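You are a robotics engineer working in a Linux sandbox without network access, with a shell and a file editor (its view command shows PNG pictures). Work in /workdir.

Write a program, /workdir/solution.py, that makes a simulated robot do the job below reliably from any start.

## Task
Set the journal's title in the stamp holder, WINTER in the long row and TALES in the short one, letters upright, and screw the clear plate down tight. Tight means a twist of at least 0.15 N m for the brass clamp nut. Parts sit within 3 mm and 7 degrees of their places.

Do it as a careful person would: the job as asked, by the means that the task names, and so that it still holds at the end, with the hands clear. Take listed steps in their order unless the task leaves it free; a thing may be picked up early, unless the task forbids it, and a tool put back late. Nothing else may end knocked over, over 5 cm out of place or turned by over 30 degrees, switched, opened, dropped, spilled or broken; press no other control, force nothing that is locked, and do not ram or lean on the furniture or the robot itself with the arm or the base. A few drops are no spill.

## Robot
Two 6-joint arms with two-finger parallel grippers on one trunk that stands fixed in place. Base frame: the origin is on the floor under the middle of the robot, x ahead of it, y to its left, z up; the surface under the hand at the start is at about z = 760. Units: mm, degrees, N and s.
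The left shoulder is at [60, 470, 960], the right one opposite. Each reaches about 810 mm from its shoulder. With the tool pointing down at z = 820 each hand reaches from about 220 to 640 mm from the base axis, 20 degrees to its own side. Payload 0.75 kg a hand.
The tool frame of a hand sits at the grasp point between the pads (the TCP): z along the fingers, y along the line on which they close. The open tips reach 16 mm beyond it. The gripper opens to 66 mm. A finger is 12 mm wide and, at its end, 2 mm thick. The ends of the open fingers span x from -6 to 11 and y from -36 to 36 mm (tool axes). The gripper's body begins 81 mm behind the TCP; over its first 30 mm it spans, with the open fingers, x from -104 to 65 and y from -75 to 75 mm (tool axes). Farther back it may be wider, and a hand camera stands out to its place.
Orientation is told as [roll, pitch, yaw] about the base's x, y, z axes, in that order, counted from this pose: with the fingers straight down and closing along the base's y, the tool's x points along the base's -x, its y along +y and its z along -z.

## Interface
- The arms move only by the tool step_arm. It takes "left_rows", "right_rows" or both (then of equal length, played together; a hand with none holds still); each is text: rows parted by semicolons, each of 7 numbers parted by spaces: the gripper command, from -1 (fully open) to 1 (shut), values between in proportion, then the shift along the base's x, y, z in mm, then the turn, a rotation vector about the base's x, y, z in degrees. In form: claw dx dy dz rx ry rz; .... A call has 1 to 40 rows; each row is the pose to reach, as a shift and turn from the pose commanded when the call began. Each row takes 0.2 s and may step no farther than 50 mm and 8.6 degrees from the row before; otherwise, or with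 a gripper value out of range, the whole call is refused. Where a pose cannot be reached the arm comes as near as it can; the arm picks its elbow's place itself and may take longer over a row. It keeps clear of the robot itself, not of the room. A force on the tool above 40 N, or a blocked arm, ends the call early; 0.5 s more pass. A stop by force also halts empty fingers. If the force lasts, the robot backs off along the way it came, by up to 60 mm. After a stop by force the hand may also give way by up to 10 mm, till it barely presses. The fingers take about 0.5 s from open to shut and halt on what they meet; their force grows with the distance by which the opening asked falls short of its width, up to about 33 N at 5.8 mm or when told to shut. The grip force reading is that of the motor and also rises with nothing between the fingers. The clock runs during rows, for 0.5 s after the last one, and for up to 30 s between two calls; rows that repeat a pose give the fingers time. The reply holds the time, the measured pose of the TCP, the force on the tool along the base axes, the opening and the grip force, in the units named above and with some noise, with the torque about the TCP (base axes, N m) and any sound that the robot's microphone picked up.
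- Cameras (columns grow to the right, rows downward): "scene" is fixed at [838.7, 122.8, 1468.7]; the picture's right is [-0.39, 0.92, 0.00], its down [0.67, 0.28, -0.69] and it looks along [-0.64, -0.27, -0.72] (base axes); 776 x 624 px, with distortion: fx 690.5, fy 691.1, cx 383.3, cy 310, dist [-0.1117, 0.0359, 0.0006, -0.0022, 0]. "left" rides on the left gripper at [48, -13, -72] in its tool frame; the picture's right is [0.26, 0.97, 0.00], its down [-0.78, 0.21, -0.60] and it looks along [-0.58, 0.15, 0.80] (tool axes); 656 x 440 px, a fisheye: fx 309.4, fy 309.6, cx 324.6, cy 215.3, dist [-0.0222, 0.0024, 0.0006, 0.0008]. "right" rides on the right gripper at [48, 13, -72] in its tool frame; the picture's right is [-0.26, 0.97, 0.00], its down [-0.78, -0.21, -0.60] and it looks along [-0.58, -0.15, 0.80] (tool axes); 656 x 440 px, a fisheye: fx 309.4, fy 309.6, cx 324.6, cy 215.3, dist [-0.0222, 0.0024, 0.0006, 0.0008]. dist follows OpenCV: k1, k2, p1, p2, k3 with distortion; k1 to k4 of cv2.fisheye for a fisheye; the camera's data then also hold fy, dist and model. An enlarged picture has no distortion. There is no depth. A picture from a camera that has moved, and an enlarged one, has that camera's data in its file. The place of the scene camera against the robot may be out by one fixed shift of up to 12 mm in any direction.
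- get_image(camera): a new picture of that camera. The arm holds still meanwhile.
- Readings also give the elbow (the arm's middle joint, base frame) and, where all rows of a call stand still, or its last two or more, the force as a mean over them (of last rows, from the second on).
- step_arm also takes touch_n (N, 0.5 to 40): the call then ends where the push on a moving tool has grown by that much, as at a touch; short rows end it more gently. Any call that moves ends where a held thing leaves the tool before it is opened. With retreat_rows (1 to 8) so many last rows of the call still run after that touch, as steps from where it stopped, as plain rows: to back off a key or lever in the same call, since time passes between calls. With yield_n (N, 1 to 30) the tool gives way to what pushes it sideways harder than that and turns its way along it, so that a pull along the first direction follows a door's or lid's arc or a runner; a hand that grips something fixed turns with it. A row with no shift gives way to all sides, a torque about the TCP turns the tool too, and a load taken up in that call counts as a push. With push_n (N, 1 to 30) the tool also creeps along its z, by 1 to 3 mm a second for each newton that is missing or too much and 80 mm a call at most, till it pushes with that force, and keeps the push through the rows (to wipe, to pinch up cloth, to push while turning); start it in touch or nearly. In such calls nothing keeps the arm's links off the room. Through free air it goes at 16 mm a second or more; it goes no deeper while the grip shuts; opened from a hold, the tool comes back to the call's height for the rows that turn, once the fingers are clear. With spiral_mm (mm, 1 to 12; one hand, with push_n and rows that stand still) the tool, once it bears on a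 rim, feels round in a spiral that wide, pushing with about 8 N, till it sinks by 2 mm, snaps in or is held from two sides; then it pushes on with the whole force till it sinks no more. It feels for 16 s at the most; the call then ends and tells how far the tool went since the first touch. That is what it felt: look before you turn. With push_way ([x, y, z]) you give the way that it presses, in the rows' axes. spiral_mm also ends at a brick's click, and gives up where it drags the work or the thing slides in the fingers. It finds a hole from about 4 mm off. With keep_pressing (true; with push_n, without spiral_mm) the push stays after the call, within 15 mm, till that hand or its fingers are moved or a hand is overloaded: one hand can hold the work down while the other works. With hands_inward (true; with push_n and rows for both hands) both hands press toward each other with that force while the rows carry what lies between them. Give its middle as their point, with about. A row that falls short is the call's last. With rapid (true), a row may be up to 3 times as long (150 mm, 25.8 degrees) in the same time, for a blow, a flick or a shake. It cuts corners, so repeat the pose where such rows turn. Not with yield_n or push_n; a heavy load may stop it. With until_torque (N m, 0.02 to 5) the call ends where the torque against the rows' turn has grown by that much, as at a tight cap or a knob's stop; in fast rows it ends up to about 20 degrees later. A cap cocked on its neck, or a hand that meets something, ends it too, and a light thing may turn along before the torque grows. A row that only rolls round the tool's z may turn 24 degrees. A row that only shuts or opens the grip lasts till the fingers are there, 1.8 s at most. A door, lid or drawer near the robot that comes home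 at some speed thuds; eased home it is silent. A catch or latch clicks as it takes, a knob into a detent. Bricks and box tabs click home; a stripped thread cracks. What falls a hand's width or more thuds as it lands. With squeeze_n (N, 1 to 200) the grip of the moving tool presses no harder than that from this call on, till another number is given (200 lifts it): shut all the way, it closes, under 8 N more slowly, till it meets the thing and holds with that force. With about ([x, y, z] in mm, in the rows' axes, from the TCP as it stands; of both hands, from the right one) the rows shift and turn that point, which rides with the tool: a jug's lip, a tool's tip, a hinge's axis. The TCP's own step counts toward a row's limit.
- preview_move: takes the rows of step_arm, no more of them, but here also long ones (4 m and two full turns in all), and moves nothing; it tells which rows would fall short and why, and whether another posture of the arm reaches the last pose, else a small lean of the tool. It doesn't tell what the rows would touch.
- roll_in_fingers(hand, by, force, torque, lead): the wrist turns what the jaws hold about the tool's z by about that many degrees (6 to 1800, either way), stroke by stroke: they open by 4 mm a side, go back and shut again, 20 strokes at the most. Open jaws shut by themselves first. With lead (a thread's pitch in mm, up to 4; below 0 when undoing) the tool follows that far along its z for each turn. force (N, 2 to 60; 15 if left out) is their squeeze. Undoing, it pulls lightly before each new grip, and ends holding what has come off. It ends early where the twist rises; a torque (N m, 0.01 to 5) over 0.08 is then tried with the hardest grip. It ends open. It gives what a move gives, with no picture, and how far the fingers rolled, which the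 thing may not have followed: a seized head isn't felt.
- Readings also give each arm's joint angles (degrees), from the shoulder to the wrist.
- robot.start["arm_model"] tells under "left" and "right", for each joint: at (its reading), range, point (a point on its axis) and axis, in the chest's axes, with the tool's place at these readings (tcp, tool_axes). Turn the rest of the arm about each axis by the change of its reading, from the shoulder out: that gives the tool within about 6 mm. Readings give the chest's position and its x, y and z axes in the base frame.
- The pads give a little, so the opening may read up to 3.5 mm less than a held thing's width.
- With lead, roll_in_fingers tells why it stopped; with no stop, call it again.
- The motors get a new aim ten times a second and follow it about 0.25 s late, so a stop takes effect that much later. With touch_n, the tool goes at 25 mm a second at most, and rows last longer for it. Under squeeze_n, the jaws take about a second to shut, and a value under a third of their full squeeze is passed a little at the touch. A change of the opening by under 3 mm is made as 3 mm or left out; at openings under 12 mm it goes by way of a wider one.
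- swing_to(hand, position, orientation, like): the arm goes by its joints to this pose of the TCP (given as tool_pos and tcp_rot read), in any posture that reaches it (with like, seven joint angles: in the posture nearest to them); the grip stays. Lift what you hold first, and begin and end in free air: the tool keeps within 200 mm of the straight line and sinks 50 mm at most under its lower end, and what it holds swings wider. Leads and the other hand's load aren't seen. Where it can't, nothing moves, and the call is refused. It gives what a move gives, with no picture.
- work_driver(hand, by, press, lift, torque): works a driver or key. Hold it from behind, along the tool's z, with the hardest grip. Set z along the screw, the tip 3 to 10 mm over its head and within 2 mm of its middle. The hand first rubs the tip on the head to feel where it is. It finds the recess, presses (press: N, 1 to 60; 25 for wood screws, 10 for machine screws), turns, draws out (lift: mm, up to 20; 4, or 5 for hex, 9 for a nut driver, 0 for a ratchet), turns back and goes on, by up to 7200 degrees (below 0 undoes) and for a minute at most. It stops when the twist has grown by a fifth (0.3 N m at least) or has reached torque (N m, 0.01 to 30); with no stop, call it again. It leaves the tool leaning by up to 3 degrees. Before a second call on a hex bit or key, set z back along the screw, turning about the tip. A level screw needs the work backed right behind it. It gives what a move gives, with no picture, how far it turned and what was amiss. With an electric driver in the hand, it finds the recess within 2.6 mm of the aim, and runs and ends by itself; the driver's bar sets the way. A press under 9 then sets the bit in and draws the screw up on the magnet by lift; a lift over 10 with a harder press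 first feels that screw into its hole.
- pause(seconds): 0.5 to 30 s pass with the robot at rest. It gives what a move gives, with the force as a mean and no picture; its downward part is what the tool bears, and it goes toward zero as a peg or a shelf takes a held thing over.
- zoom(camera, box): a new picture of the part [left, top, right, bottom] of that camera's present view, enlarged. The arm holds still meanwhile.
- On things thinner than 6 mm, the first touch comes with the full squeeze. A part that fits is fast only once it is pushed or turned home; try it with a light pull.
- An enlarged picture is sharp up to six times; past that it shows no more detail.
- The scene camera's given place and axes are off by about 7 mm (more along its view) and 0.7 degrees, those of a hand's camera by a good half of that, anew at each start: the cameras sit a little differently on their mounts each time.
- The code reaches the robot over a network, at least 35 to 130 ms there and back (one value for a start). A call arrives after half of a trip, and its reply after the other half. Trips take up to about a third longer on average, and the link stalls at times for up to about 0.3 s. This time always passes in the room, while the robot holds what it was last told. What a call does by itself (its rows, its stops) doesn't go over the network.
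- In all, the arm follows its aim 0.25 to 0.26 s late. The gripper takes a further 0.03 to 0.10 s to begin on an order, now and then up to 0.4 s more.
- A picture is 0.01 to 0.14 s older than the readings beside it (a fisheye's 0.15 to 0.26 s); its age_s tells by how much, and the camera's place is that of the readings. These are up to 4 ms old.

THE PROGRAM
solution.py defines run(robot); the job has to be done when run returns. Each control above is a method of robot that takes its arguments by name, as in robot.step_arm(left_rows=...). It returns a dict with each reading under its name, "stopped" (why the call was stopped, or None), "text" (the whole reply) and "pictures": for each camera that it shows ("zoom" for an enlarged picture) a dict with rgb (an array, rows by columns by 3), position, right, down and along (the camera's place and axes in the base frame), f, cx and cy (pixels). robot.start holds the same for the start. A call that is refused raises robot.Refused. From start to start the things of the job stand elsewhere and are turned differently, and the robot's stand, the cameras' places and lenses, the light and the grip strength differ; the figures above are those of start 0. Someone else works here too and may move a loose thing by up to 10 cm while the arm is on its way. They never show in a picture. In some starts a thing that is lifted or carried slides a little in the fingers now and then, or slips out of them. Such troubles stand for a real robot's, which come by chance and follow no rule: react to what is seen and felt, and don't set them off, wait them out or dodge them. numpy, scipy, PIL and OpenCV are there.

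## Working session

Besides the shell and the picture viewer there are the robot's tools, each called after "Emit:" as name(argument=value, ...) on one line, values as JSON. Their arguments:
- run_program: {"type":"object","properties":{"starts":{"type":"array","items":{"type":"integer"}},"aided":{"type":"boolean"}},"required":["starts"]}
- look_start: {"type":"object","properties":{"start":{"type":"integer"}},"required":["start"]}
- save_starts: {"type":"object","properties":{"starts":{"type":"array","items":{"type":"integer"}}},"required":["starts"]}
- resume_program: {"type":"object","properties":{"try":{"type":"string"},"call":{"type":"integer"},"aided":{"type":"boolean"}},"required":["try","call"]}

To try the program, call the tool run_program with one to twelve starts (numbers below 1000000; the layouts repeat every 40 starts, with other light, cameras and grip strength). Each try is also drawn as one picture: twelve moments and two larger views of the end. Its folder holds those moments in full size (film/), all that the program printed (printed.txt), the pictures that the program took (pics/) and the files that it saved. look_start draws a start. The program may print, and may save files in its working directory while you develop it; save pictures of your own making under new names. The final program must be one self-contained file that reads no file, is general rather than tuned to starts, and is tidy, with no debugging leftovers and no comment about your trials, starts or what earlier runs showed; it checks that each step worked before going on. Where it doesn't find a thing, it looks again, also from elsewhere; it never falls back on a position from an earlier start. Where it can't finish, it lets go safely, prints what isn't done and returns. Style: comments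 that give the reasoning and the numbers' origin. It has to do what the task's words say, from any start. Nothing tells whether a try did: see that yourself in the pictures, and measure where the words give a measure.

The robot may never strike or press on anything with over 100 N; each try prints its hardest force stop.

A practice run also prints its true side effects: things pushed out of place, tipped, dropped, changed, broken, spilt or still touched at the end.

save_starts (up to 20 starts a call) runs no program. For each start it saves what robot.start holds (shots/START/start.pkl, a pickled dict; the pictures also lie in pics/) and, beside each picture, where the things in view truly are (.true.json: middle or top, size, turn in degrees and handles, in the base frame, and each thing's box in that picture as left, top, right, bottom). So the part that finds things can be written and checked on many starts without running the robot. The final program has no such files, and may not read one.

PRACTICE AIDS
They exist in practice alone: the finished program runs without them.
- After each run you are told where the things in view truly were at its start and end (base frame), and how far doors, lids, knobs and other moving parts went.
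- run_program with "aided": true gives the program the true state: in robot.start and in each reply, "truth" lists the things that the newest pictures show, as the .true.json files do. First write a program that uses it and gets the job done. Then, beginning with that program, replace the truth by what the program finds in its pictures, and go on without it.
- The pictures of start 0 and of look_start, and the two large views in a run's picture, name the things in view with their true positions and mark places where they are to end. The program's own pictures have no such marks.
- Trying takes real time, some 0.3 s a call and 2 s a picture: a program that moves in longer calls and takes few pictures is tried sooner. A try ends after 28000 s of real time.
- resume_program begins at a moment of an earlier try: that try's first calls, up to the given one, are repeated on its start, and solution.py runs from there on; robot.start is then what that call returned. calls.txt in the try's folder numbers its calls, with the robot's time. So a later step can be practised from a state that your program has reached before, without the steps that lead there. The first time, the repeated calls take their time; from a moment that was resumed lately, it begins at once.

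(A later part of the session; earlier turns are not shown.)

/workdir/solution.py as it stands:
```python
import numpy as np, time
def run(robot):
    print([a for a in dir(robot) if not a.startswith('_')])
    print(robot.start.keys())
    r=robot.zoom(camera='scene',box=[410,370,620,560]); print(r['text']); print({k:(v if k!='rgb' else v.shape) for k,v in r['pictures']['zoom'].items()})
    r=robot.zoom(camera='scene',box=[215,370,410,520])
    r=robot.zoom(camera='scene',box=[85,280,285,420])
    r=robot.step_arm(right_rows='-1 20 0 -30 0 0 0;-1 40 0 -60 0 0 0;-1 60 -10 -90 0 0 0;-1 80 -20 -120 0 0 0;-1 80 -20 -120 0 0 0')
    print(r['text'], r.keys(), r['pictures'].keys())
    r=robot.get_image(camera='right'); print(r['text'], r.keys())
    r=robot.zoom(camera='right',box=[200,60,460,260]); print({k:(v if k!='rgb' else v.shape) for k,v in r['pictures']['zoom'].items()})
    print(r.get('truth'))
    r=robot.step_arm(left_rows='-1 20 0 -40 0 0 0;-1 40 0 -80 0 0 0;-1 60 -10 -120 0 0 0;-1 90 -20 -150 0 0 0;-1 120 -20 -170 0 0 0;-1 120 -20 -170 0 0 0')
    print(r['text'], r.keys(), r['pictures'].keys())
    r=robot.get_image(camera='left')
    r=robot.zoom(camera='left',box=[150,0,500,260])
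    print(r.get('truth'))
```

View /workdir/runs/004_start0/film.png

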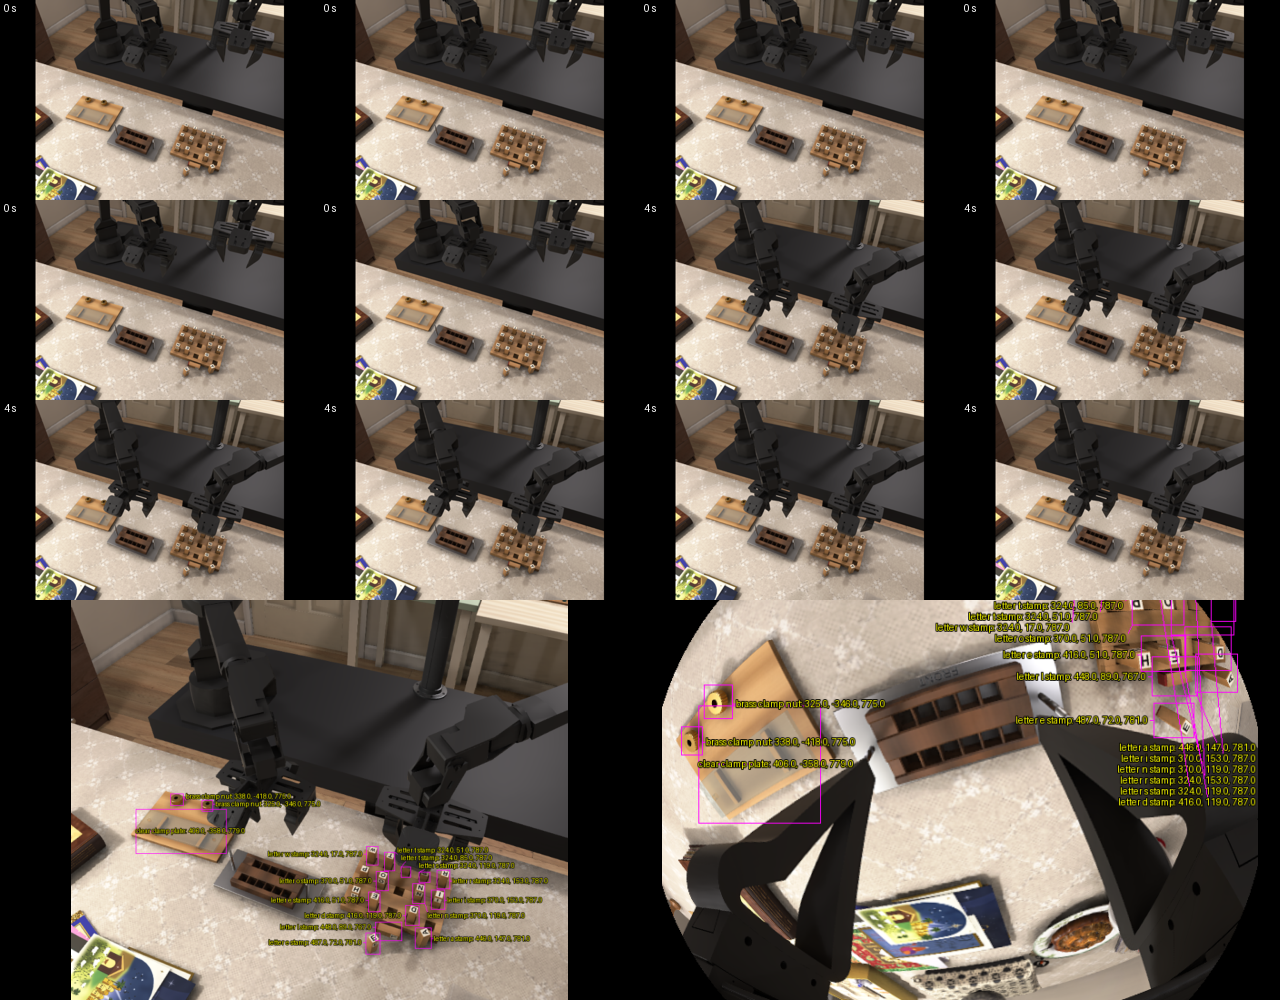

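View /workdir/runs/004_start0/pics/001_zoom.png

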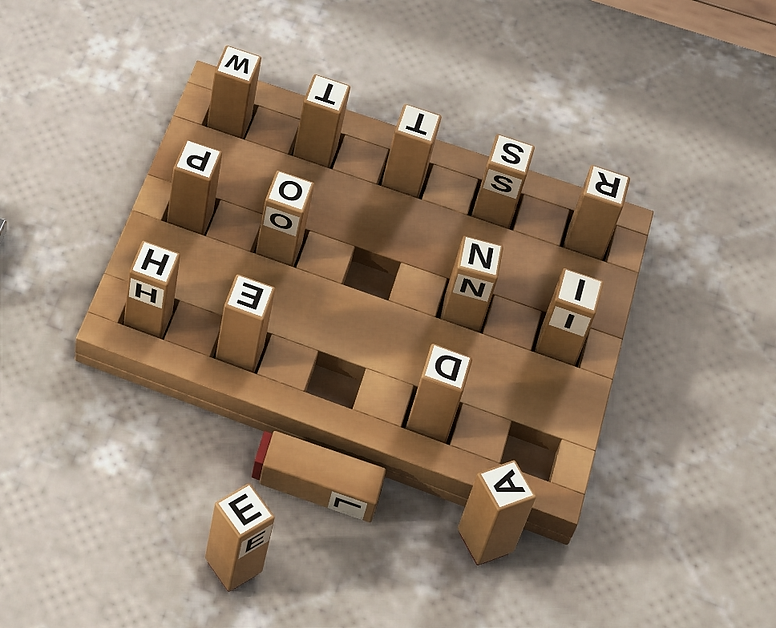

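View /workdir/runs/004_start0/pics/002_zoom.png

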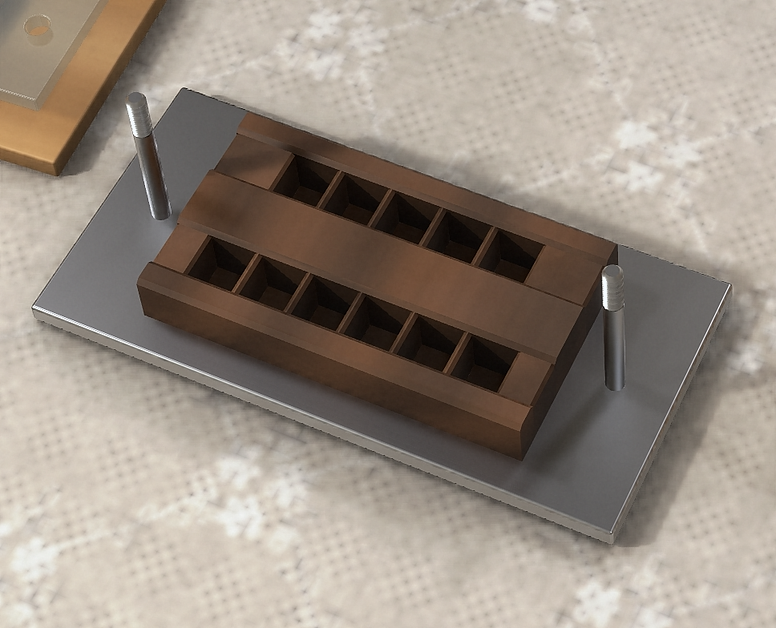

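View /workdir/runs/004_start0/pics/003_zoom.png

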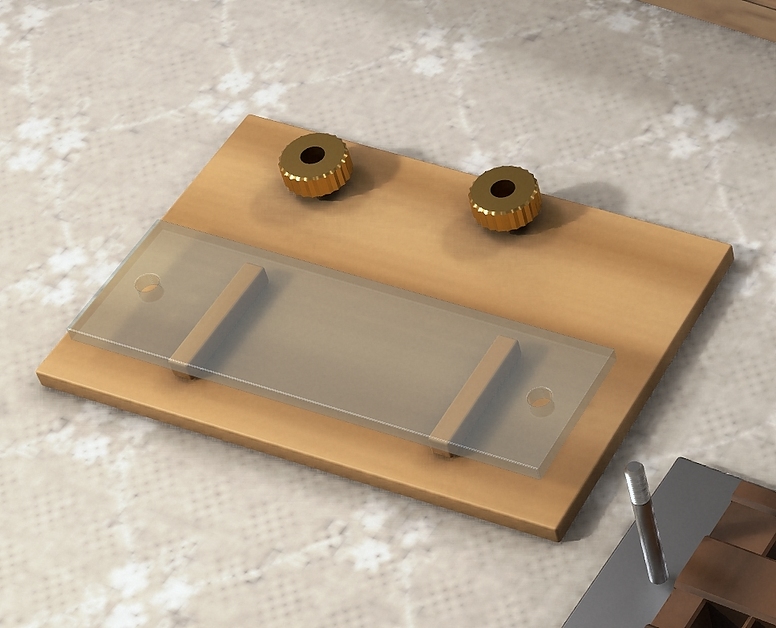

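View /workdir/runs/004_start0/pics/006_zoom.png

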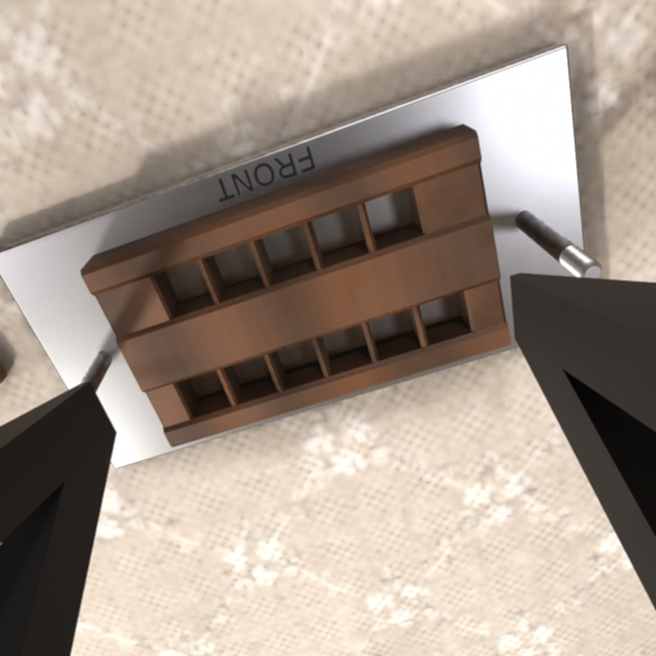

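View /workdir/runs/004_start0/pics/009_zoom.png

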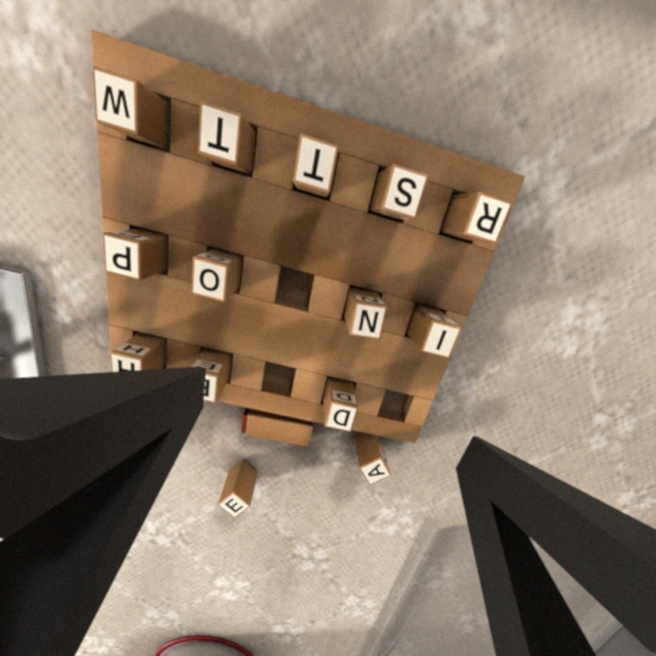

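```bash
cd /workdir; cat > dev/base.py <<'E'
import numpy as np, time, pickle, os, sys
from scipy.spatial.transform import Rotation as Rot
R0=np.diag([-1.,1,-1])
def rpy(a): return Rot.from_euler('xyz',a,degrees=True).as_matrix()@R0
def rv(R): return np.degrees(Rot.from_matrix(R).as_rotvec())
def Rv(v): return Rot.from_rotvec(np.radians(v)).as_matrix()
np.set_printoptions(precision=2,suppress=True,linewidth=200)
class Arm:
    def __init__(s,robot,side):
        s.r=robot;s.side=side;s.read(robot.start);s.cp=s.p.copy();s.cR=s.R.copy();s.g=-1
    def read(s,r):
        s.last=r;s.p=np.array(r[s.side+'_tool_pos']);s.R=rpy(r[s.side+'_tcp_rot']);s.q=np.array(r[s.side+'_joint angles']);s.F=np.array(r[s.side+'_ft_force']);s.w=r[s.side+'_gripper_width'];s.T=np.array(r[s.side+'_torque'])
    def rows(s,poses,**kw):
        t=';'.join(' '.join('%.3f'%x for x in [s.g,*(p-s.cp),*rv(R@s.cR.T)]) for p,R in poses)
        r=s.r.step_arm(**{s.side+'_rows':t},**kw);s.read(r);s.cp,s.cR=poses[-1][0].copy(),poses[-1][1].copy();return r
    def line(s,p,R,step=30,hold=1):
        p=np.array(p,float);d=rv(R@s.cR.T);n=int(max(1,np.ceil(np.linalg.norm(p-s.cp)/step),np.ceil(np.linalg.norm(d)/8)))
        return [(s.cp+(p-s.cp)*k/n,Rv(d*k/n)@s.cR) for k in range(1,n+1)]+[(p,R)]*hold
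    def go(s,p,R,step=30,hold=1,**kw): return s.rows(s.line(p,R,step,hold),**kw)
    def show(s,tag=''):
        print(tag,'t',s.last['time'],'cmd',s.cp,'p-cmd',s.p-s.cp,'rot err',rv(s.R@s.cR.T),'F',s.F,'q',s.q[[0,1,3,4,5,6]],s.last['stopped'] or '')
E
cat dev/base.py > solution.py; cat >> solution.py <<'E'
def run(robot):
    print(os.getcwd(), os.path.exists('/workdir/dev'), os.cpu_count(), sys.version)
    t0=time.time()
    a=Arm(robot,'right')
    R=rpy([0,0,90]); P=np.array([440,-140,900.])
    a.go(P,R);a.show('go')
    for i in range(3): a.go(P,R);a.show('hold')
    for ax in range(3):
        for d in [1,2,3,4,6,8,10,9,8,7,6,4,2,0,-2,-4,-6,0]:
            p=P.copy();p[ax]+=d;a.go(p,R,hold=0);print(ax,d,a.p-P,rv(a.R@R.T),a.F,a.q[[0,1,3,4,5,6]])
    print(time.time()-t0,a.last['time'])
    for k in range(4):
        P=P+np.array([[10,20,-5],[-15,5,5],[5,-30,0],[0,0,-10]][k])
        a.go(P,R);a.show('go')
        for i in range(6):
            a.go(a.cp+(P-a.p),Rv(rv(R@a.R.T))@a.cR,hold=0);print('  err',a.p-P,rv(a.R@R.T),'cmd',a.cp-P)
    r=robot.pause(seconds=3);a.read(r);a.show('pause');print(r['text'])
    print(robot.preview_move(right_rows='-1 100 200 0 0 0 0')['text'])
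    print(time.time()-t0,a.last['time'])
E
```

```text
(no output)
```

Emit:
run_program(starts=[0])

```text
start 0: the program ran to its end; ended at 81 s after 88 calls; force stops 0; side effects: none; picture: runs/005_start0/film.png
truly, at the start (base frame, mm): letter a stamp middle [446.0, 147.0, 781.0], turned -137.0 degrees; letter e stamp middle [487.0, 72.0, 781.0], turned 144.0 degrees; letter e stamp middle [416.0, 51.0, 787.0], turned -90.0 degrees; letter i stamp middle [370.0, 153.0, 787.0], turned -90.0 degrees; letter l stamp middle [448.0, 89.0, 767.0], turned 92.0 degrees; letter n stamp middle [370.0, 119.0, 787.0], turned -85.0 degrees; letter r stamp middle [324.0, 153.0, 787.0], turned -90.0 degrees; letter s stamp middle [324.0, 119.0, 787.0], turned -90.0 degrees; letter t stamp middle [324.0, 85.0, 787.0], turned -90.0 degrees; letter t stamp middle [324.0, 51.0, 787.0], turned -90.0 degrees; letter w stamp middle [324.0, 17.0, 787.0], turned -90.0 degrees; clear clamp plate middle [406.0, -358.0, 779.0], turned -86.0 degrees; brass clamp nut middle [325.0, -346.0, 775.0], turned -117.0 degrees; brass clamp nut middle [338.0, -418.0, 775.0], turned -139.0 degrees; letter p stamp middle [370.0, 17.0, 787.0], turned -90.0 degrees; stamp holder middle [440.0, -140.0, 793.0], turned -90.0 degrees
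truly, at the end (base frame, mm): letter a stamp middle [446.0, 147.0, 781.0], turned -137.0 degrees; letter e stamp middle [487.0, 72.0, 781.0], turned 144.0 degrees; letter e stamp middle [416.0, 51.0, 787.0], turned -90.0 degrees; letter i stamp middle [370.0, 153.0, 787.0], turned -90.0 degrees; letter l stamp middle [448.0, 89.0, 767.0], turned 92.0 degrees; letter n stamp middle [370.0, 119.0, 787.0], turned -85.0 degrees; letter r stamp middle [324.0, 153.0, 787.0], turned -90.0 degrees; letter s stamp middle [324.0, 119.0, 787.0], turned -90.0 degrees; letter t stamp middle [324.0, 85.0, 787.0], turned -90.0 degrees; letter t stamp middle [324.0, 51.0, 787.0], turned -90.0 degrees; letter w stamp middle [324.0, 17.0, 787.0], turned -90.0 degrees; clear clamp plate middle [406.0, -358.0, 779.0], turned -86.0 degrees; brass clamp nut middle [325.0, -346.0, 775.0], turned -117.0 degrees; brass clamp nut middle [338.0, -418.0, 775.0], turned -139.0 degrees; stamp holder middle [440.0, -140.0, 793.0], turned -90.0 degrees; letter h stamp middle [416.0, 17.0, 787.0], turned -90.0 degrees
r [-0.8   2.2   0.08] F [10.1 10.3 -0.2] q [ 43.   37.7  66.4   0.9  78.1 -47.4] 
  err [-0.2 -0.3 -0.1] [0.1 0.6 0. ] cmd [ 1.1  2.1 11.8]
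  err [ 0.7 -0.7  0. ] [-0.3  0.2 -0. ] cmd [ 1.3  2.4 11.9]
  err [ 0.6  0.  -0.3] [-0.  -0.2  0. ] cmd [ 0.6  3.1 11.9]
  err [0.3 0.4 0.4] [ 0.2 -0.3 -0.1] cmd [ 0.   3.1 12.2]
  err [-2.  -0.1  0.5] [-0.1  0.  -0.1] cmd [-0.3  2.7 11.8]
  err [-1.7  0.   2.5] [-0.2  0.1 -0.1] cmd [ 1.7  2.8 11.3]
go t 65.5 cmd [ 440. -145.  900.] p-cmd [-2.7 -1.9 -9.5] rot err [-1.    2.5  -0.22] F [10.6  9.6 -0.3] q [ 40.2  34.2  72.2   0.8  76.1 -49.8] 
  err [0.7 0.  0.3] [0.3 0.5 0.1] cmd [2.7 1.9 9.5]
  err [ 0.3 -0.4 -0.4] [-0.1 -0.3  0. ] cmd [2.  1.9 9.2]
  err [ 0.  -0.1 -0.3] [-0.  -0.2  0. ] cmd [1.7 2.3 9.6]
  err [-0.1  0.  -0.1] [-0.  -0.2  0. ] cmd [1.7 2.4 9.9]
  err [-1.6 -0.3 -0.1] [0.  0.3 0. ] cmd [ 1.8  2.4 10. ]
  err [-1.  -0.4  1. ] [-0.1  0.1  0.1] cmd [ 3.4  2.7 10.1]
go t 71.6 cmd [ 440. -145.  890.] p-cmd [-1.8  0.4  3.6] rot err [0.1 1.3 0.1] F [-0.6  0.2  2.9] q [ 40.4  33.2  73.3   0.9  74.4 -50.1] 
  err [ 0.   0.3 -0.6] [0.3 0.4 0.2] cmd [ 1.8 -0.4 -3.6]
  err [ 1.6 -2.1 -1.4] [-0.3 -0.1 -0.1] cmd [ 1.8 -0.7 -3. ]
  err [ 0.8 -1.2 -1.8] [-0.3 -0.1 -0.1] cmd [ 0.2  1.4 -1.6]
  err [-0.5  0.3 -1.9] [ 0.   0.2 -0.3] cmd [-0.6  2.6  0.2]
  err [-1.2 -0.2 -1.9] [-0.2  0.4 -0. ] cmd [-0.1  2.3  2.1]
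  err [-0.4  0.3 -1.7] [ 0.   0.1 -0.1] cmd [1.1 2.5 4. ]
pause t 80.3 cmd [ 441.1 -142.5  894. ] p-cmd [-1.7 -2.2 -5.6] rot err [-0.41  2.2  -0.19] F [4.  3.3 0.2] q [ 40.6  33.2  74.4   0.   72.5 -49.4] 
time: 80.3
left_tool_pos: [265.3, 116.4, 1088.7]
left_tcp_rot: [0.8, 0.6, -0.2]
left_ft_force: [-0.4, 0.1, 1.0]
left_mean force: [0.06, 0.21, -0.02]
left_torque: [-0.01, 0.0, -0.01]
left_gripper_width: 65.9
left_finger_force: 0.0
left_joint angles: [59.8, 11.0, 0.0, 70.3, 0.1, 99.7, 59.6]
left_elbow: [118.2, 369.9, 1242.9]
right_tool_pos: [439.4, -144.7, 888.4]
right_tcp_rot: [0.1, 0.0, 90.0]
right_ft_force: [4.0, 3.3, 0.2]
right_mean force: [4.56, 3.63, 0.03]
right_torque: [-0.13, 0.19, -0.02]
right_gripper_width: 65.9
right_finger_force: 0.1
right_joint angles: [40.6, 33.2, 0.0, 74.4, 0.0, 72.5, -49.4]
right_elbow: [222.0, -331.0, 1177.9]
chest position: [0.2, 0.1, 959.9]
chest axes: [[1.0, 0.0, 0.0], [0.0, 1.0, 0.0], [0.0, 0.0, 1.0]]
right hand would fall short: row 1 (row 1: the arm is stretched; short by 126.0 mm and 0.0 degrees; no clear posture reaches the last pose from here)
42.713775396347046 80.3
```

```bash
cd /workdir; cat $(ls -d runs/* | tail -1)/printed.txt
```

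```text
/workdir/runs/005_start0 True 2 3.13.15 (main, Aug  5 2026, 12:25:43) [GCC 15.3.0]
go t 3.2 cmd [ 440. -140.  900.] p-cmd [-3.2 -2.   1.4] rot err [-0.2  1.9 -0.1] F [-7.9 -6.6 -0.4] q [ 40.6  33.4  71.4   1.1  76.8 -49.6] 
hold t 4.2 cmd [ 440. -140.  900.] p-cmd [-3.  -1.8  1.5] rot err [-0.1  1.9 -0.1] F [-8.4 -6.8 -0.2] q [ 40.6  33.4  71.3   1.1  76.8 -49.6] 
hold t 5.3 cmd [ 440. -140.  900.] p-cmd [-2.8 -1.6  1.5] rot err [-0.1  1.9 -0.1] F [-7.  -6.8 -0.1] q [ 40.6  33.5  71.3   1.1  76.8 -49.6] 
hold t 6.3 cmd [ 440. -140.  900.] p-cmd [-2.6 -1.6  1.6] rot err [-0.1  1.9 -0.1] F [-7.4 -6.   0.2] q [ 40.6  33.5  71.2   1.1  76.8 -49.6] 
0 1 [-1.9 -1.9  0.9] [-0.1  1.9 -0.1] [-8.7 -6.6 -0.7] [ 40.5  33.6  71.2   1.1  76.8 -49.7]
0 2 [-1.2 -2.1  0.6] [-0.1  1.9 -0.1] [-9.2 -7.3 -0.7] [ 40.4  33.7  71.1   1.2  76.8 -49.8]
0 3 [-0.9 -2.1  0.6] [ 0.   1.8 -0.1] [-7.9 -6.   0.9] [ 40.4  33.7  71.    1.2  76.8 -49.8]
0 4 [ 0.7 -1.8  0.8] [ 0.1  1.7 -0.1] [-9.1 -6.8 -0.5] [ 40.3  33.9  70.6   1.2  76.8 -49.9]
0 6 [ 3.6 -0.8  0.2] [ 0.1  1.6 -0.1] [-8.1 -6.6 -1.9] [ 40.2  34.4  69.9   1.2  76.9 -50. ]
0 8 [ 5.5 -1.2  0.6] [ 0.1  1.7 -0.1] [-9.7 -7.7 -1.3] [ 40.   34.6  69.4   1.2  77.2 -50.2]
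0 10 [ 6.1 -1.3 -0.1] [ 0.1  1.7 -0.1] [-9.5 -7.2 -0.8] [ 40.   34.8  69.2   1.2  77.2 -50.2]
0 9 [ 6.5 -1.1  0.1] [ 0.1  1.7 -0.1] [-6.  -5.1 -0.8] [ 39.9  34.9  68.9   1.2  77.3 -50.3]
0 8 [ 6.6 -1.1  0.1] [ 0.1  1.7 -0.1] [-3.2 -3.7  0.2] [ 39.9  34.9  68.9   1.2  77.3 -50.3]
0 7 [ 6.6 -1.1  0. ] [ 0.1  1.7 -0.1] [1.5 1.8 0.1] [ 39.9  35.   68.9   1.2  77.3 -50.3]
0 6 [ 6.1 -1.5 -0.7] [ 0.   1.8 -0.1] [6.3 4.4 2.4] [ 39.9  34.9  69.1   1.2  77.3 -50.3]
0 4 [ 4.7 -2.4 -2.7] [-0.1  2.  -0.2] [6.8 5.5 1.3] [ 40.   34.9  69.5   1.2  77.2 -50.2]
0 2 [ 3.  -3.1 -5.8] [-0.3   2.2  -0.21] [7.2 6.6 0.5] [ 40.   34.9  70.2   1.2  76.9 -50.1]
0 0 [ 0.3 -2.9 -8.5] [-0.5   2.5  -0.21] [ 9.4  8.1 -1.2] [ 40.2  34.9  70.7   1.2  76.6 -49.9]
0 -2 [ -1.9  -2.9 -10.5] [-0.7   2.6  -0.12] [10.3  9.2 -1.1] [ 40.4  34.8  71.3   1.2  76.3 -49.8]
0 -4 [ -4.2  -3.  -10.4] [-0.7   2.6  -0.22] [10.7  9.8 -0.7] [ 40.5  34.4  72.    1.2  76.1 -49.6]
0 -6 [-6.1 -2.9 -9.5] [-0.7   2.6  -0.12] [ 9.9  9.9 -0.4] [ 40.7  34.1  72.4   1.2  75.9 -49.5]
0 0 [-3.5 -0.4 -3.9] [-0.3   2.1  -0.11] [-6.5 -3.3 -2. ] [ 40.7  34.1  71.3   1.2  76.5 -49.5]
1 1 [-2.8  0.  -2.7] [-0.2  2.  -0.1] [-6.  -5.9 -1.4] [ 40.7  34.1  71.    1.2  76.6 -49.5]
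1 2 [-2.7  0.  -2.6] [-0.2  2.  -0.1] [-6.6 -4.8 -2.5] [ 40.7  34.1  71.    1.2  76.6 -49.5]
1 3 [-2.6  0.1 -2.4] [-0.2  2.  -0.1] [-4.3 -4.9 -1.3] [ 40.7  34.1  70.9   1.2  76.6 -49.5]
1 4 [-2.5  0.3 -2.3] [-0.2  2.  -0.2] [-7.1 -6.4 -1.6] [ 40.7  34.1  70.9   1.1  76.6 -49.4]
1 6 [-2.8  1.6 -1.4] [-0.1  1.9 -0.2] [-7.8 -7.3 -1.6] [ 40.9  34.1  70.7   1.1  76.7 -49.2]
1 8 [-1.9  3.7  0.6] [ 0.   1.8 -0.2] [-8.5 -6.9 -1.1] [ 41.   34.3  70.    1.1  77.  -49.1]
1 10 [-2.4  5.3  0.7] [ 0.   1.8 -0.2] [-8.7 -8.4 -0.5] [ 41.1  34.5  69.6   1.1  77.3 -49. ]
1 9 [-1.9  6.   0.2] [ 0.   1.8 -0.2] [-6.9 -6.6 -0.3] [ 41.2  34.6  69.5   1.1  77.3 -48.9]
1 8 [-1.9  6.   0.2] [ 0.   1.8 -0.2] [-2.7 -2.5 -0.1] [ 41.2  34.6  69.5   1.1  77.3 -48.9]
1 7 [-1.9  6.   0.2] [ 0.   1.8 -0.2] [-1.5 -1.9 -0.2] [ 41.2  34.6  69.5   1.1  77.3 -48.9]
1 6 [-1.9  6.   0.1] [ 0.   1.8 -0.2] [3.9 4.  2.1] [ 41.2  34.6  69.5   1.1  77.3 -48.9]
1 4 [-3.5  4.6 -2.2] [-0.3   2.   -0.11] [5.2 5.9 1.4] [ 41.2  34.6  70.    1.1  77.1 -49. ]
1 2 [-2.6  2.6 -3.4] [-0.4   2.2  -0.21] [6.4 5.3 1.5] [ 40.9  34.6  70.2   1.1  77.1 -49.2]
1 0 [-3.   0.1 -6.2] [-0.6   2.4  -0.21] [8.4 8.  0.3] [ 40.8  34.6  70.8   1.1  76.8 -49.4]
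1 -2 [-4.  -1.4 -9. ] [-0.7   2.6  -0.12] [ 9.9  7.8 -0.8] [ 40.7  34.6  71.4   1.1  76.5 -49.5]
1 -4 [ -3.8  -4.4 -10.2] [-0.8   2.7  -0.22] [ 9.6  9.5 -0.3] [ 40.5  34.4  71.9   1.1  76.3 -49.7]
1 -6 [-3.4 -7.  -9.9] [-0.8   2.7  -0.22] [10.1  9.1  0.6] [ 40.2  34.1  72.5   1.1  76.1 -50. ]
1 0 [-2.2 -4.6 -6.3] [-0.5   2.3  -0.21] [-4.  -3.8 -2. ] [ 40.3  34.1  71.8   1.1  76.3 -49.8]
2 1 [-1.8 -4.1 -5. ] [-0.5   2.3  -0.21] [-4.8 -3.9 -3. ] [ 40.3  34.1  71.5   1.1  76.5 -49.8]
2 2 [-1.2 -3.7 -3.2] [-0.4   2.2  -0.21] [-5.7 -4.7 -2.3] [ 40.3  34.1  71.2   1.1  76.7 -49.8]
2 3 [-1.4 -3.8 -2.9] [-0.5   2.3  -0.21] [-4.3 -3.9 -3.2] [ 40.3  34.1  71.1   1.1  76.9 -49.8]
2 4 [-1.7 -4.  -2.7] [-0.6   2.4  -0.21] [-4.5 -3.3 -3.5] [ 40.3  34.1  71.1   1.1  77.  -49.8]
2 6 [-2.3 -4.3 -2.4] [-0.7   2.5  -0.22] [-4.  -2.7 -3.9] [ 40.3  34.   71.    1.1  77.4 -49.8]
2 8 [-2.1 -4.1 -0.7] [-0.7   2.5  -0.22] [-3.6 -1.8 -2.9] [ 40.3  34.   70.7   1.1  77.6 -49.8]
2 10 [-2.6 -3.4  0.7] [-0.7   2.6  -0.22] [-1.6 -1.2 -3.5] [ 40.5  34.   70.5   1.1  78.  -49.6]
2 9 [-2.3 -2.9  1.6] [-0.7   2.5  -0.22] [ 3.3  2.9 -1.1] [ 40.5  34.   70.3   1.1  78.1 -49.6]
2 8 [-2.3 -2.9  1.7] [-0.7   2.5  -0.22] [ 3.5  2.7 -0.8] [ 40.5  34.   70.3   1.1  78.1 -49.6]
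2 7 [-2.2 -2.8  1.9] [-0.7   2.5  -0.22] [-0.1 -0.1 -0.3] [ 40.5  34.   70.3   1.1  78.1 -49.6]
2 6 [-1.5 -2.2  1.8] [-0.5   2.2  -0.21] [4.2 3.2 0.3] [ 40.5  34.   70.3   1.1  77.8 -49.6]
2 4 [-0.8 -1.6  1.8] [-0.3   2.   -0.21] [6.  4.4 2.1] [ 40.5  34.   70.3   1.1  77.5 -49.6]
2 2 [-0.5 -1.4  1.1] [-0.2  1.9 -0.2] [5.6 4.6 1.8] [ 40.5  34.   70.5   1.1  77.1 -49.6]
2 0 [-0.6 -1.4 -0.2] [-0.1  1.8 -0.2] [3.1 2.8 2.7] [ 40.5  33.9  70.8   1.1  76.8 -49.6]
2 -2 [ 0.1 -1.  -0.6] [ 0.   1.6 -0.2] [3.1 1.9 2.7] [ 40.5  33.9  70.8   1.1  76.5 -49.6]
2 -4 [-0.5 -1.  -2.3] [ 0.   1.6 -0.2] [4.  3.8 2.8] [ 40.5  34.   71.1   1.1  76.2 -49.6]
2 -6 [-0.7 -1.4 -4.1] [ 0.   1.6 -0.2] [3.9 3.4 2.6] [ 40.5  34.   71.5   1.1  75.8 -49.6]
2 0 [-2.  -2.6 -4.2] [-0.3   2.   -0.21] [-4.  -3.5 -0.7] [ 40.5  34.   71.5   1.1  76.2 -49.6]
26.719489097595215 52.2
go t 53.2 cmd [ 450. -120.  895.] p-cmd [-2.5 -3.6 -1.5] rot err [ 0.   1.7 -0.1] F [-9.4 -9.  -0.5] q [ 41.4  38.   64.8   1.1  78.5 -48.8] 
  err [-0.3 -1.5 -1.2] [-0.1  0.7 -0.1] cmd [2.5 3.6 1.5]
  err [1.  1.1 0.9] [-0.3 -0.2  0.1] cmd [2.8 5.1 2.7]
  err [2.2 1.8 0.5] [ 0.  -0.5  0.1] cmd [1.8 4.  1.8]
  err [-1.7  0.6 -5.3] [-0.1  0.3 -0. ] cmd [-0.4  2.2  1.3]
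  err [-3.  -0.7 -4.9] [-0.5  0.7  0.2] cmd [1.3 1.6 6.6]
  err [-1.1  0.6 -1.8] [-0.2  0.3 -0. ] cmd [ 4.3  2.3 11.5]
go t 59.3 cmd [ 435. -115.  900.] p-cmd [ -1.1  -2.1 -11.8] rot err [-0.8   2.2   0.08] F [10.1 10.3 -0.2] q [ 43.   37.7  66.4   0.9  78.1 -47.4] 
  err [-0.2 -0.3 -0.1] [0.1 0.6 0. ] cmd [ 1.1  2.1 11.8]
  err [ 0.7 -0.7  0. ] [-0.3  0.2 -0. ] cmd [ 1.3  2.4 11.9]
  err [ 0.6  0.  -0.3] [-0.  -0.2  0. ] cmd [ 0.6  3.1 11.9]
  err [0.3 0.4 0.4] [ 0.2 -0.3 -0.1] cmd [ 0.   3.1 12.2]
  err [-2.  -0.1  0.5] [-0.1  0.  -0.1] cmd [-0.3  2.7 11.8]
  err [-1.7  0.   2.5] [-0.2  0.1 -0.1] cmd [ 1.7  2.8 11.3]
go t 65.5 cmd [ 440. -145.  900.] p-cmd [-2.7 -1.9 -9.5] rot err [-1.    2.5  -0.22] F [10.6  9.6 -0.3] q [ 40.2  34.2  72.2   0.8  76.1 -49.8] 
  err [0.7 0.  0.3] [0.3 0.5 0.1] cmd [2.7 1.9 9.5]
  err [ 0.3 -0.4 -0.4] [-0.1 -0.3  0. ] cmd [2.  1.9 9.2]
  err [ 0.  -0.1 -0.3] [-0.  -0.2  0. ] cmd [1.7 2.3 9.6]
  err [-0.1  0.  -0.1] [-0.  -0.2  0. ] cmd [1.7 2.4 9.9]
  err [-1.6 -0.3 -0.1] [0.  0.3 0. ] cmd [ 1.8  2.4 10. ]
  err [-1.  -0.4  1. ] [-0.1  0.1  0.1] cmd [ 3.4  2.7 10.1]
go t 71.6 cmd [ 440. -145.  890.] p-cmd [-1.8  0.4  3.6] rot err [0.1 1.3 0.1] F [-0.6  0.2  2.9] q [ 40.4  33.2  73.3   0.9  74.4 -50.1] 
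  err [ 0.   0.3 -0.6] [0.3 0.4 0.2] cmd [ 1.8 -0.4 -3.6]
  err [ 1.6 -2.1 -1.4] [-0.3 -0.1 -0.1] cmd [ 1.8 -0.7 -3. ]
  err [ 0.8 -1.2 -1.8] [-0.3 -0.1 -0.1] cmd [ 0.2  1.4 -1.6]
  err [-0.5  0.3 -1.9] [ 0.   0.2 -0.3] cmd [-0.6  2.6  0.2]
  err [-1.2 -0.2 -1.9] [-0.2  0.4 -0. ] cmd [-0.1  2.3  2.1]
  err [-0.4  0.3 -1.7] [ 0.   0.1 -0.1] cmd [1.1 2.5 4. ]
pause t 80.3 cmd [ 441.1 -142.5  894. ] p-cmd [-1.7 -2.2 -5.6] rot err [-0.41  2.2  -0.19] F [4.  3.3 0.2] q [ 40.6  33.2  74.4   0.   72.5 -49.4] 
time: 80.3
left_tool_pos: [265.3, 116.4, 1088.7]
left_tcp_rot: [0.8, 0.6, -0.2]
left_ft_force: [-0.4, 0.1, 1.0]
left_mean force: [0.06, 0.21, -0.02]
left_torque: [-0.01, 0.0, -0.01]
left_gripper_width: 65.9
left_finger_force: 0.0
left_joint angles: [59.8, 11.0, 0.0, 70.3, 0.1, 99.7, 59.6]
left_elbow: [118.2, 369.9, 1242.9]
right_tool_pos: [439.4, -144.7, 888.4]
right_tcp_rot: [0.1, 0.0, 90.0]
right_ft_force: [4.0, 3.3, 0.2]
right_mean force: [4.56, 3.63, 0.03]
right_torque: [-0.13, 0.19, -0.02]
right_gripper_width: 65.9
right_finger_force: 0.1
right_joint angles: [40.6, 33.2, 0.0, 74.4, 0.0, 72.5, -49.4]
right_elbow: [222.0, -331.0, 1177.9]
chest position: [0.2, 0.1, 959.9]
chest axes: [[1.0, 0.0, 0.0], [0.0, 1.0, 0.0], [0.0, 0.0, 1.0]]
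right hand would fall short: row 1 (row 1: the arm is stretched; short by 126.0 mm and 0.0 degrees; no clear posture reaches the last pose from here)
42.713775396347046 80.3
```

```bash
cd /workdir; cat >> dev/base.py <<'E'
class Kin:
    def __init__(s,start,side):
        m=start['arm_model'][side];k=[0,1,3,4,5,6]
        s.o=np.array(start['chest position']).round()
        s.at=np.array(m['at'])[k];s.pt=np.array(m['point'])[k]+s.o;ax=np.array(m['axis'])[k];s.ax=ax/np.linalg.norm(ax,axis=1)[:,None]
        s.p0=np.array(m['tcp'])+s.o;s.R0=Rot.from_matrix(np.array(m['tool_axes']).T).as_matrix()
    def fk(s,q,jac=False):
        R=np.eye(3);t=np.zeros(3);A=[];P=[]
        for i in range(6):
            A.append(R@s.ax[i]);P.append(R@s.pt[i]+t)
            Ri=Rv(s.ax[i]*(q[i]-s.at[i]));t=R@(s.pt[i]-Ri@s.pt[i])+t;R=R@Ri
        p=R@s.p0+t;R=R@s.R0
        if not jac: return p,R
        A=np.array(A);return p,R,np.vstack([np.cross(A,p-np.array(P)).T*np.pi/180,A.T])
    def ik(s,p,R,q):
        q=np.array(q,float)
        for i in range(40):
            p1,R1,J=s.fk(q,True);e=np.r_[p-p1,rv(R@R1.T)]
            if abs(e).max()<1e-4:break
            d=np.linalg.lstsq(J,e,rcond=None)[0];q+=d*min(1,20/abs(d).max())
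        return q
E
cat dev/base.py > solution.py; cat >> solution.py <<'E'
def run(robot):
    t0=time.time();print('began',time.strftime('%X'))
    a=Arm(robot,'right');K=Kin(robot.start,'right');k=[0,1,3,4,5,6];log=[]
    for P in ([440,-140,880.],[330,10,880.]):
        P=np.array(P);R=rpy([0,0,90])
        a.read(robot.swing_to(hand='right',position=list(P),orientation=[0,0,90]));a.cp,a.cR=P,R;a.show('swing')
        c0=K.ik(P,R,a.q[k])
        seq=list(np.arange(0,1.01,.1))+list(np.arange(.9,-1.01,-.1))+list(np.arange(-.9,1.01,.1))+[-1,1,-.5,.8,-.8,0]
        amp=np.array([1,1.2,1.6,2.5,1.6,1.6])
        for u in seq:
            c=c0+amp*u*np.array([1,1,1,1,-1,1])
            a.rows([K.fk(c)]*2) if abs(u*10-round(u*10))>1 else a.go(*K.fk(c),hold=1)
            q=K.ik(a.p,a.R,a.q[k]);log.append(dict(c=c,q=q,qr=a.q[k],F=a.F,T=a.T,J=K.fk(q,True)[2],t=a.last['time']))
    pickle.dump(log,open('log.pkl','wb'));print(time.time()-t0,time.strftime('%X'))
E
```

```text
(no output)
```

Emit:
run_program(starts=[0,1,2])

```text
start 0: the program ran to its end; ended at 124 s after 116 calls; force stops 0; side effects: none; picture: runs/006_start0/film.png
truly, at the start (base frame, mm): letter a stamp middle [446.0, 147.0, 781.0], turned -137.0 degrees; letter e stamp middle [487.0, 72.0, 781.0], turned 144.0 degrees; letter e stamp middle [416.0, 51.0, 787.0], turned -90.0 degrees; letter i stamp middle [370.0, 153.0, 787.0], turned -90.0 degrees; letter l stamp middle [448.0, 89.0, 767.0], turned 92.0 degrees; letter n stamp middle [370.0, 119.0, 787.0], turned -85.0 degrees; letter r stamp middle [324.0, 153.0, 787.0], turned -90.0 degrees; letter s stamp middle [324.0, 119.0, 787.0], turned -90.0 degrees; letter t stamp middle [324.0, 85.0, 787.0], turned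 -90.0 degrees; letter t stamp middle [324.0, 51.0, 787.0], turned -90.0 degrees; letter w stamp middle [324.0, 17.0, 787.0], turned -90.0 degrees; clear clamp plate middle [406.0, -358.0, 779.0], turned -86.0 degrees; brass clamp nut middle [325.0, -346.0, 775.0], turned -117.0 degrees; brass clamp nut middle [338.0, -418.0, 775.0], turned -139.0 degrees; letter p stamp middle [370.0, 17.0, 787.0], turned -90.0 degrees; stamp holder middle [440.0, -140.0, 793.0], turned -90.0 degrees
truly, at the end (base frame, mm): letter a stamp middle [446.0, 147.0, 781.0], turned -137.0 degrees; letter e stamp middle [487.0, 72.0, 781.0], turned 144.0 degrees; letter e stamp middle [416.0, 51.0, 787.0], turned -90.0 degrees; letter i stamp middle [370.0, 153.0, 787.0], turned -90.0 degrees; letter l stamp middle [448.0, 89.0, 767.0], turned 92.0 degrees; letter n stamp middle [370.0, 119.0, 787.0], turned -85.0 degrees; letter r stamp middle [324.0, 153.0, 787.0], turned -90.0 degrees; letter s stamp middle [324.0, 119.0, 787.0], turned -90.0 degrees; letter t stamp middle [324.0, 85.0, 787.0], turned -90.0 degrees; letter t stamp middle [324.0, 51.0, 787.0], turned -90.0 degrees; letter w stamp middle [324.0, 17.0, 787.0], turned -90.0 degrees; clear clamp plate middle [406.0, -358.0, 779.0], turned -86.0 degrees; brass clamp nut middle [325.0, -346.0, 775.0], turned -117.0 degrees; brass clamp nut middle [338.0, -418.0, 775.0], turned -139.0 degrees; letter p stamp middle [370.0, 17.0, 787.0], turned -90.0 degrees; letter o stamp middle [370.0, 51.0, 787.0], turned -90.0 degrees
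began 15:47:11
swing t 2.1 cmd [ 440. -140.  880.] p-cmd [-2.4  0.5 -3.1] rot err [-0.5  0.3 -0.3] F [0.9 0.9 2.8] q [ 41.3  34.6  74.1  -0.2  71.8 -48.4] 
swing t 63.9 cmd [330.  10. 880.] p-cmd [-6.  -1.7 -8.6] rot err [-1.2   0.59  0.79] F [-5.7 -9.6 -0.1] q [ 61.1  45.7  55.   -0.1  80.7 -29.7] 
62.98126673698425 15:48:14

start 1: the program ran to its end; ended at 115 s after 116 calls; force stops 0; side effects: none; picture: runs/006_start1/film.png
truly, at the start (base frame, mm): letter a stamp middle [416.0, 153.0, 787.0], turned -90.0 degrees; letter e stamp middle [416.0, 85.0, 787.0], turned -90.0 degrees; letter e stamp middle [416.0, 51.0, 787.0], turned -90.0 degrees; letter i stamp middle [472.0, 56.0, 781.0], turned -136.0 degrees; letter l stamp middle [448.0, 177.0, 781.0], turned -57.0 degrees; letter n stamp middle [370.0, 85.0, 787.0], turned -90.0 degrees; letter r stamp middle [324.0, 153.0, 787.0], turned -90.0 degrees; letter s stamp middle [324.0, 119.0, 787.0], turned -90.0 degrees; letter t stamp middle [324.0, 85.0, 787.0], turned -90.0 degrees; letter t stamp middle [324.0, 51.0, 787.0], turned -90.0 degrees; letter w stamp middle [307.0, -12.0, 781.0], turned -10.0 degrees; clear clamp plate middle [377.0, -360.0, 779.0], turned -93.0 degrees; brass clamp nut middle [318.0, -355.0, 775.0], turned 68.0 degrees; brass clamp nut middle [315.0, -407.0, 775.0], turned -159.0 degrees; letter d stamp middle [416.0, 119.0, 787.0], turned -90.0 degrees; letter o stamp middle [370.0, 51.0, 787.0], turned -90.0 degrees
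truly, at the end (base frame, mm): letter a stamp middle [416.0, 153.0, 787.0], turned -90.0 degrees; letter e stamp middle [416.0, 85.0, 787.0], turned -90.0 degrees; letter e stamp middle [416.0, 51.0, 787.0], turned -90.0 degrees; letter i stamp middle [472.0, 56.0, 781.0], turned -136.0 degrees; letter l stamp middle [448.0, 177.0, 781.0], turned -57.0 degrees; letter n stamp middle [370.0, 85.0, 787.0], turned -90.0 degrees; letter r stamp middle [324.0, 153.0, 787.0], turned -90.0 degrees; letter s stamp middle [324.0, 119.0, 787.0], turned -90.0 degrees; letter t stamp middle [324.0, 85.0, 787.0], turned -90.0 degrees; letter t stamp middle [324.0, 51.0, 787.0], turned -90.0 degrees; letter w stamp middle [307.0, -12.0, 781.0], turned -10.0 degrees; clear clamp plate middle [377.0, -360.0, 779.0], turned -93.0 degrees; brass clamp nut middle [318.0, -355.0, 775.0], turned 68.0 degrees; brass clamp nut middle [315.0, -407.0, 775.0], turned -159.0 degrees; letter p stamp middle [370.0, 17.0, 787.0], turned -90.0 degrees; letter o stamp middle [370.0, 51.0, 787.0], turned -90.0 degrees
began 15:47:12
swing t 2.1 cmd [ 440. -140.  880.] p-cmd [-2.1  0.3 -3.2] rot err [-0.5  0.5 -0.1] F [0.8 1.1 3.2] q [ 41.2  34.8  73.7  -0.1  72.2 -48.7] 
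swing t 59.2 cmd [330.  10. 880.] p-cmd [-5.8 -1.4 -8.9] rot err [-1.    0.69  0.69] F [ -6.  -11.4  -0.3] q [ 61.1  45.7  55.1   0.   80.5 -29.7] 
59.48288059234619 15:48:12

start 2: the program ran to its end; ended at 116 s after 116 calls; force stops 0; side effects: none; picture: runs/006_start2/film.png
truly, at the start (base frame, mm): letter a stamp middle [412.0, 162.0, 787.0], turned -85.0 degrees; letter e stamp middle [417.0, 94.0, 787.0], turned -85.0 degrees; letter e stamp middle [420.0, 60.0, 787.0], turned -85.0 degrees; letter i stamp middle [366.0, 159.0, 787.0], turned -85.0 degrees; letter l stamp middle [475.0, 52.0, 781.0], turned -162.0 degrees; letter n stamp middle [372.0, 91.0, 787.0], turned -85.0 degrees; letter r stamp middle [320.0, 155.0, 787.0], turned -85.0 degrees; letter s stamp middle [323.0, 121.0, 787.0], turned -85.0 degrees; letter t stamp middle [326.0, 87.0, 787.0], turned -85.0 degrees; letter t stamp middle [328.0, 53.0, 787.0], turned -85.0 degrees; letter w stamp middle [318.0, -12.0, 781.0], turned 8.0 degrees; clear clamp plate middle [387.0, -355.0, 779.0], turned -88.0 degrees; brass clamp nut middle [460.0, -359.0, 767.0], turned -91.0 degrees; brass clamp nut middle [317.0, -442.0, 775.0], turned 80.0 degrees; letter d stamp middle [415.0, 128.0, 787.0], turned -85.0 degrees; letter o stamp middle [374.0, 57.0, 787.0], turned -85.0 degrees
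truly, at the end (base frame, mm): letter a stamp middle [412.0, 162.0, 787.0], turned -85.0 degrees; letter e stamp middle [417.0, 94.0, 787.0], turned -85.0 degrees; letter e stamp middle [420.0, 60.0, 787.0], turned -85.0 degrees; letter i stamp middle [366.0, 159.0, 787.0], turned -85.0 degrees; letter l stamp middle [475.0, 52.0, 781.0], turned -162.0 degrees; letter n stamp middle [372.0, 91.0, 787.0], turned -85.0 degrees; letter r stamp middle [320.0, 155.0, 787.0], turned -85.0 degrees; letter s stamp middle [323.0, 121.0, 787.0], turned -85.0 degrees; letter t stamp middle [326.0, 87.0, 787.0], turned -85.0 degrees; letter t stamp middle [328.0, 53.0, 787.0], turned -85.0 degrees; letter w stamp middle [318.0, -12.0, 781.0], turned 8.0 degrees; clear clamp plate middle [387.0, -355.0, 779.0], turned -88.0 degrees; brass clamp nut middle [460.0, -359.0, 767.0], turned -91.0 degrees; brass clamp nut middle [317.0, -442.0, 775.0], turned 80.0 degrees; letter p stamp middle [377.0, 23.0, 787.0], turned -85.0 degrees; letter o stamp middle [374.0, 57.0, 787.0], turned -85.0 degrees
began 15:47:13
swing t 2.2 cmd [ 440. -140.  880.] p-cmd [-1.5 -0.5 -3.3] rot err [-0.4  0.4 -0.3] F [0.1 0.5 2.6] q [ 41.1  34.7  74.   -0.1  71.9 -48.7] 
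swing t 59.6 cmd [330.  10. 880.] p-cmd [-6.6 -1.4 -8.6] rot err [-0.9   0.49  0.9 ] F [ -5.6 -11.6  -0.7] q [ 61.2  45.4  55.5   0.   80.1 -29.8] 
59.670355796813965 15:48:12
```

```bash
cd /workdir; python3 -c "import matplotlib; print(matplotlib.__version__)"; cat > dev/plot.py <<'E'
import numpy as np,cv2
COL=[(255,0,0),(0,160,0),(0,0,255),(200,0,200),(0,150,200),(0,0,0),(150,150,0),(100,100,100)]
def panel(series,title='',w=420,h=280,lines=True):
    im=np.full((h,w,3),255,np.uint8)
    X=np.concatenate([s[0] for s in series]);Y=np.concatenate([s[1] for s in series])
    x0,x1,y0,y1=X.min(),X.max()+1e-9,Y.min(),Y.max()+1e-9
    f=lambda x,y:(int(45+(x-x0)/(x1-x0)*(w-55)),int(h-20-(y-y0)/(y1-y0)*(h-40)))
    for v in np.linspace(y0,y1,5): cv2.line(im,f(x0,v),f(x1,v),(225,225,225));cv2.putText(im,'%.2f'%v,(0,f(x0,v)[1]),0,.4,(0,0,0))
    for v in np.linspace(x0,x1,5): cv2.putText(im,'%.1f'%v,(f(v,y0)[0]-20,h-4),0,.4,(0,0,0))
    for k,(x,y) in enumerate(series):
        p=[f(a,b) for a,b in zip(x,y)]
        for i,q in enumerate(p):
            cv2.circle(im,q,2,COL[k%8],-1)
            if i and lines: cv2.line(im,p[i-1],q,COL[k%8],1,16)
    cv2.putText(im,title,(50,14),0,.5,(0,0,0));return im
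def grid(ims,n):
    ims=list(ims)
    while len(ims)%n: ims.append(ims[0]*0)
    return np.vstack([np.hstack(ims[i:i+n]) for i in range(0,len(ims),n)])
E
python3 - <<'E'
import sys;sys.path.insert(0,'dev')
from plot import *
import pickle
L=[pickle.load(open(f'runs/006_start{s}/log.pkl','rb')) for s in range(3)]
ims=[]
for half in range(2):
  for j in range(6):
    ser=[]
    for l in L:
        l=l[half*57:half*57+57];c=np.array([x['c'][j] for x in l]);q=np.array([x['q'][j] for x in l])
        ser.append((np.arange(57),c-q))
    ims.append(panel(ser,f'pose{half} joint{j} c-q'))
cv2.imwrite('dev/p.png',grid(ims,3))
for l in L: print(np.abs(np.array([x['q']-x['qr'] for x in l])).max(0), np.array([x['q']-x['qr'] for x in l]).mean(0))
E
```

```text
[0.07045633 0.11138872 0.17078066 0.11073458 0.15028556 0.11533448] [ 0.00906187  0.00106725 -0.01485831 -0.00239173 -0.00128753 -0.00074456]
[0.07295315 0.18068757 0.2377978  0.1049752  0.17902161 0.11371058] [ 0.00251234  0.01101581 -0.01440198 -0.00033552  0.00342993 -0.00038038]
[0.09241494 0.12689529 0.22722905 0.09738401 0.17808868 0.13037239] [-0.00777096  0.00695961 -0.01113415  0.00336637  0.01618987 -0.00139403]Traceback (most recent call last):
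  File "<string>", line 1, in <module>
    import matplotlib; print(matplotlib.__version__)
    ^^^^^^^^^^^^^^^^^
ModuleNotFoundError: No module named 'matplotlib'
```

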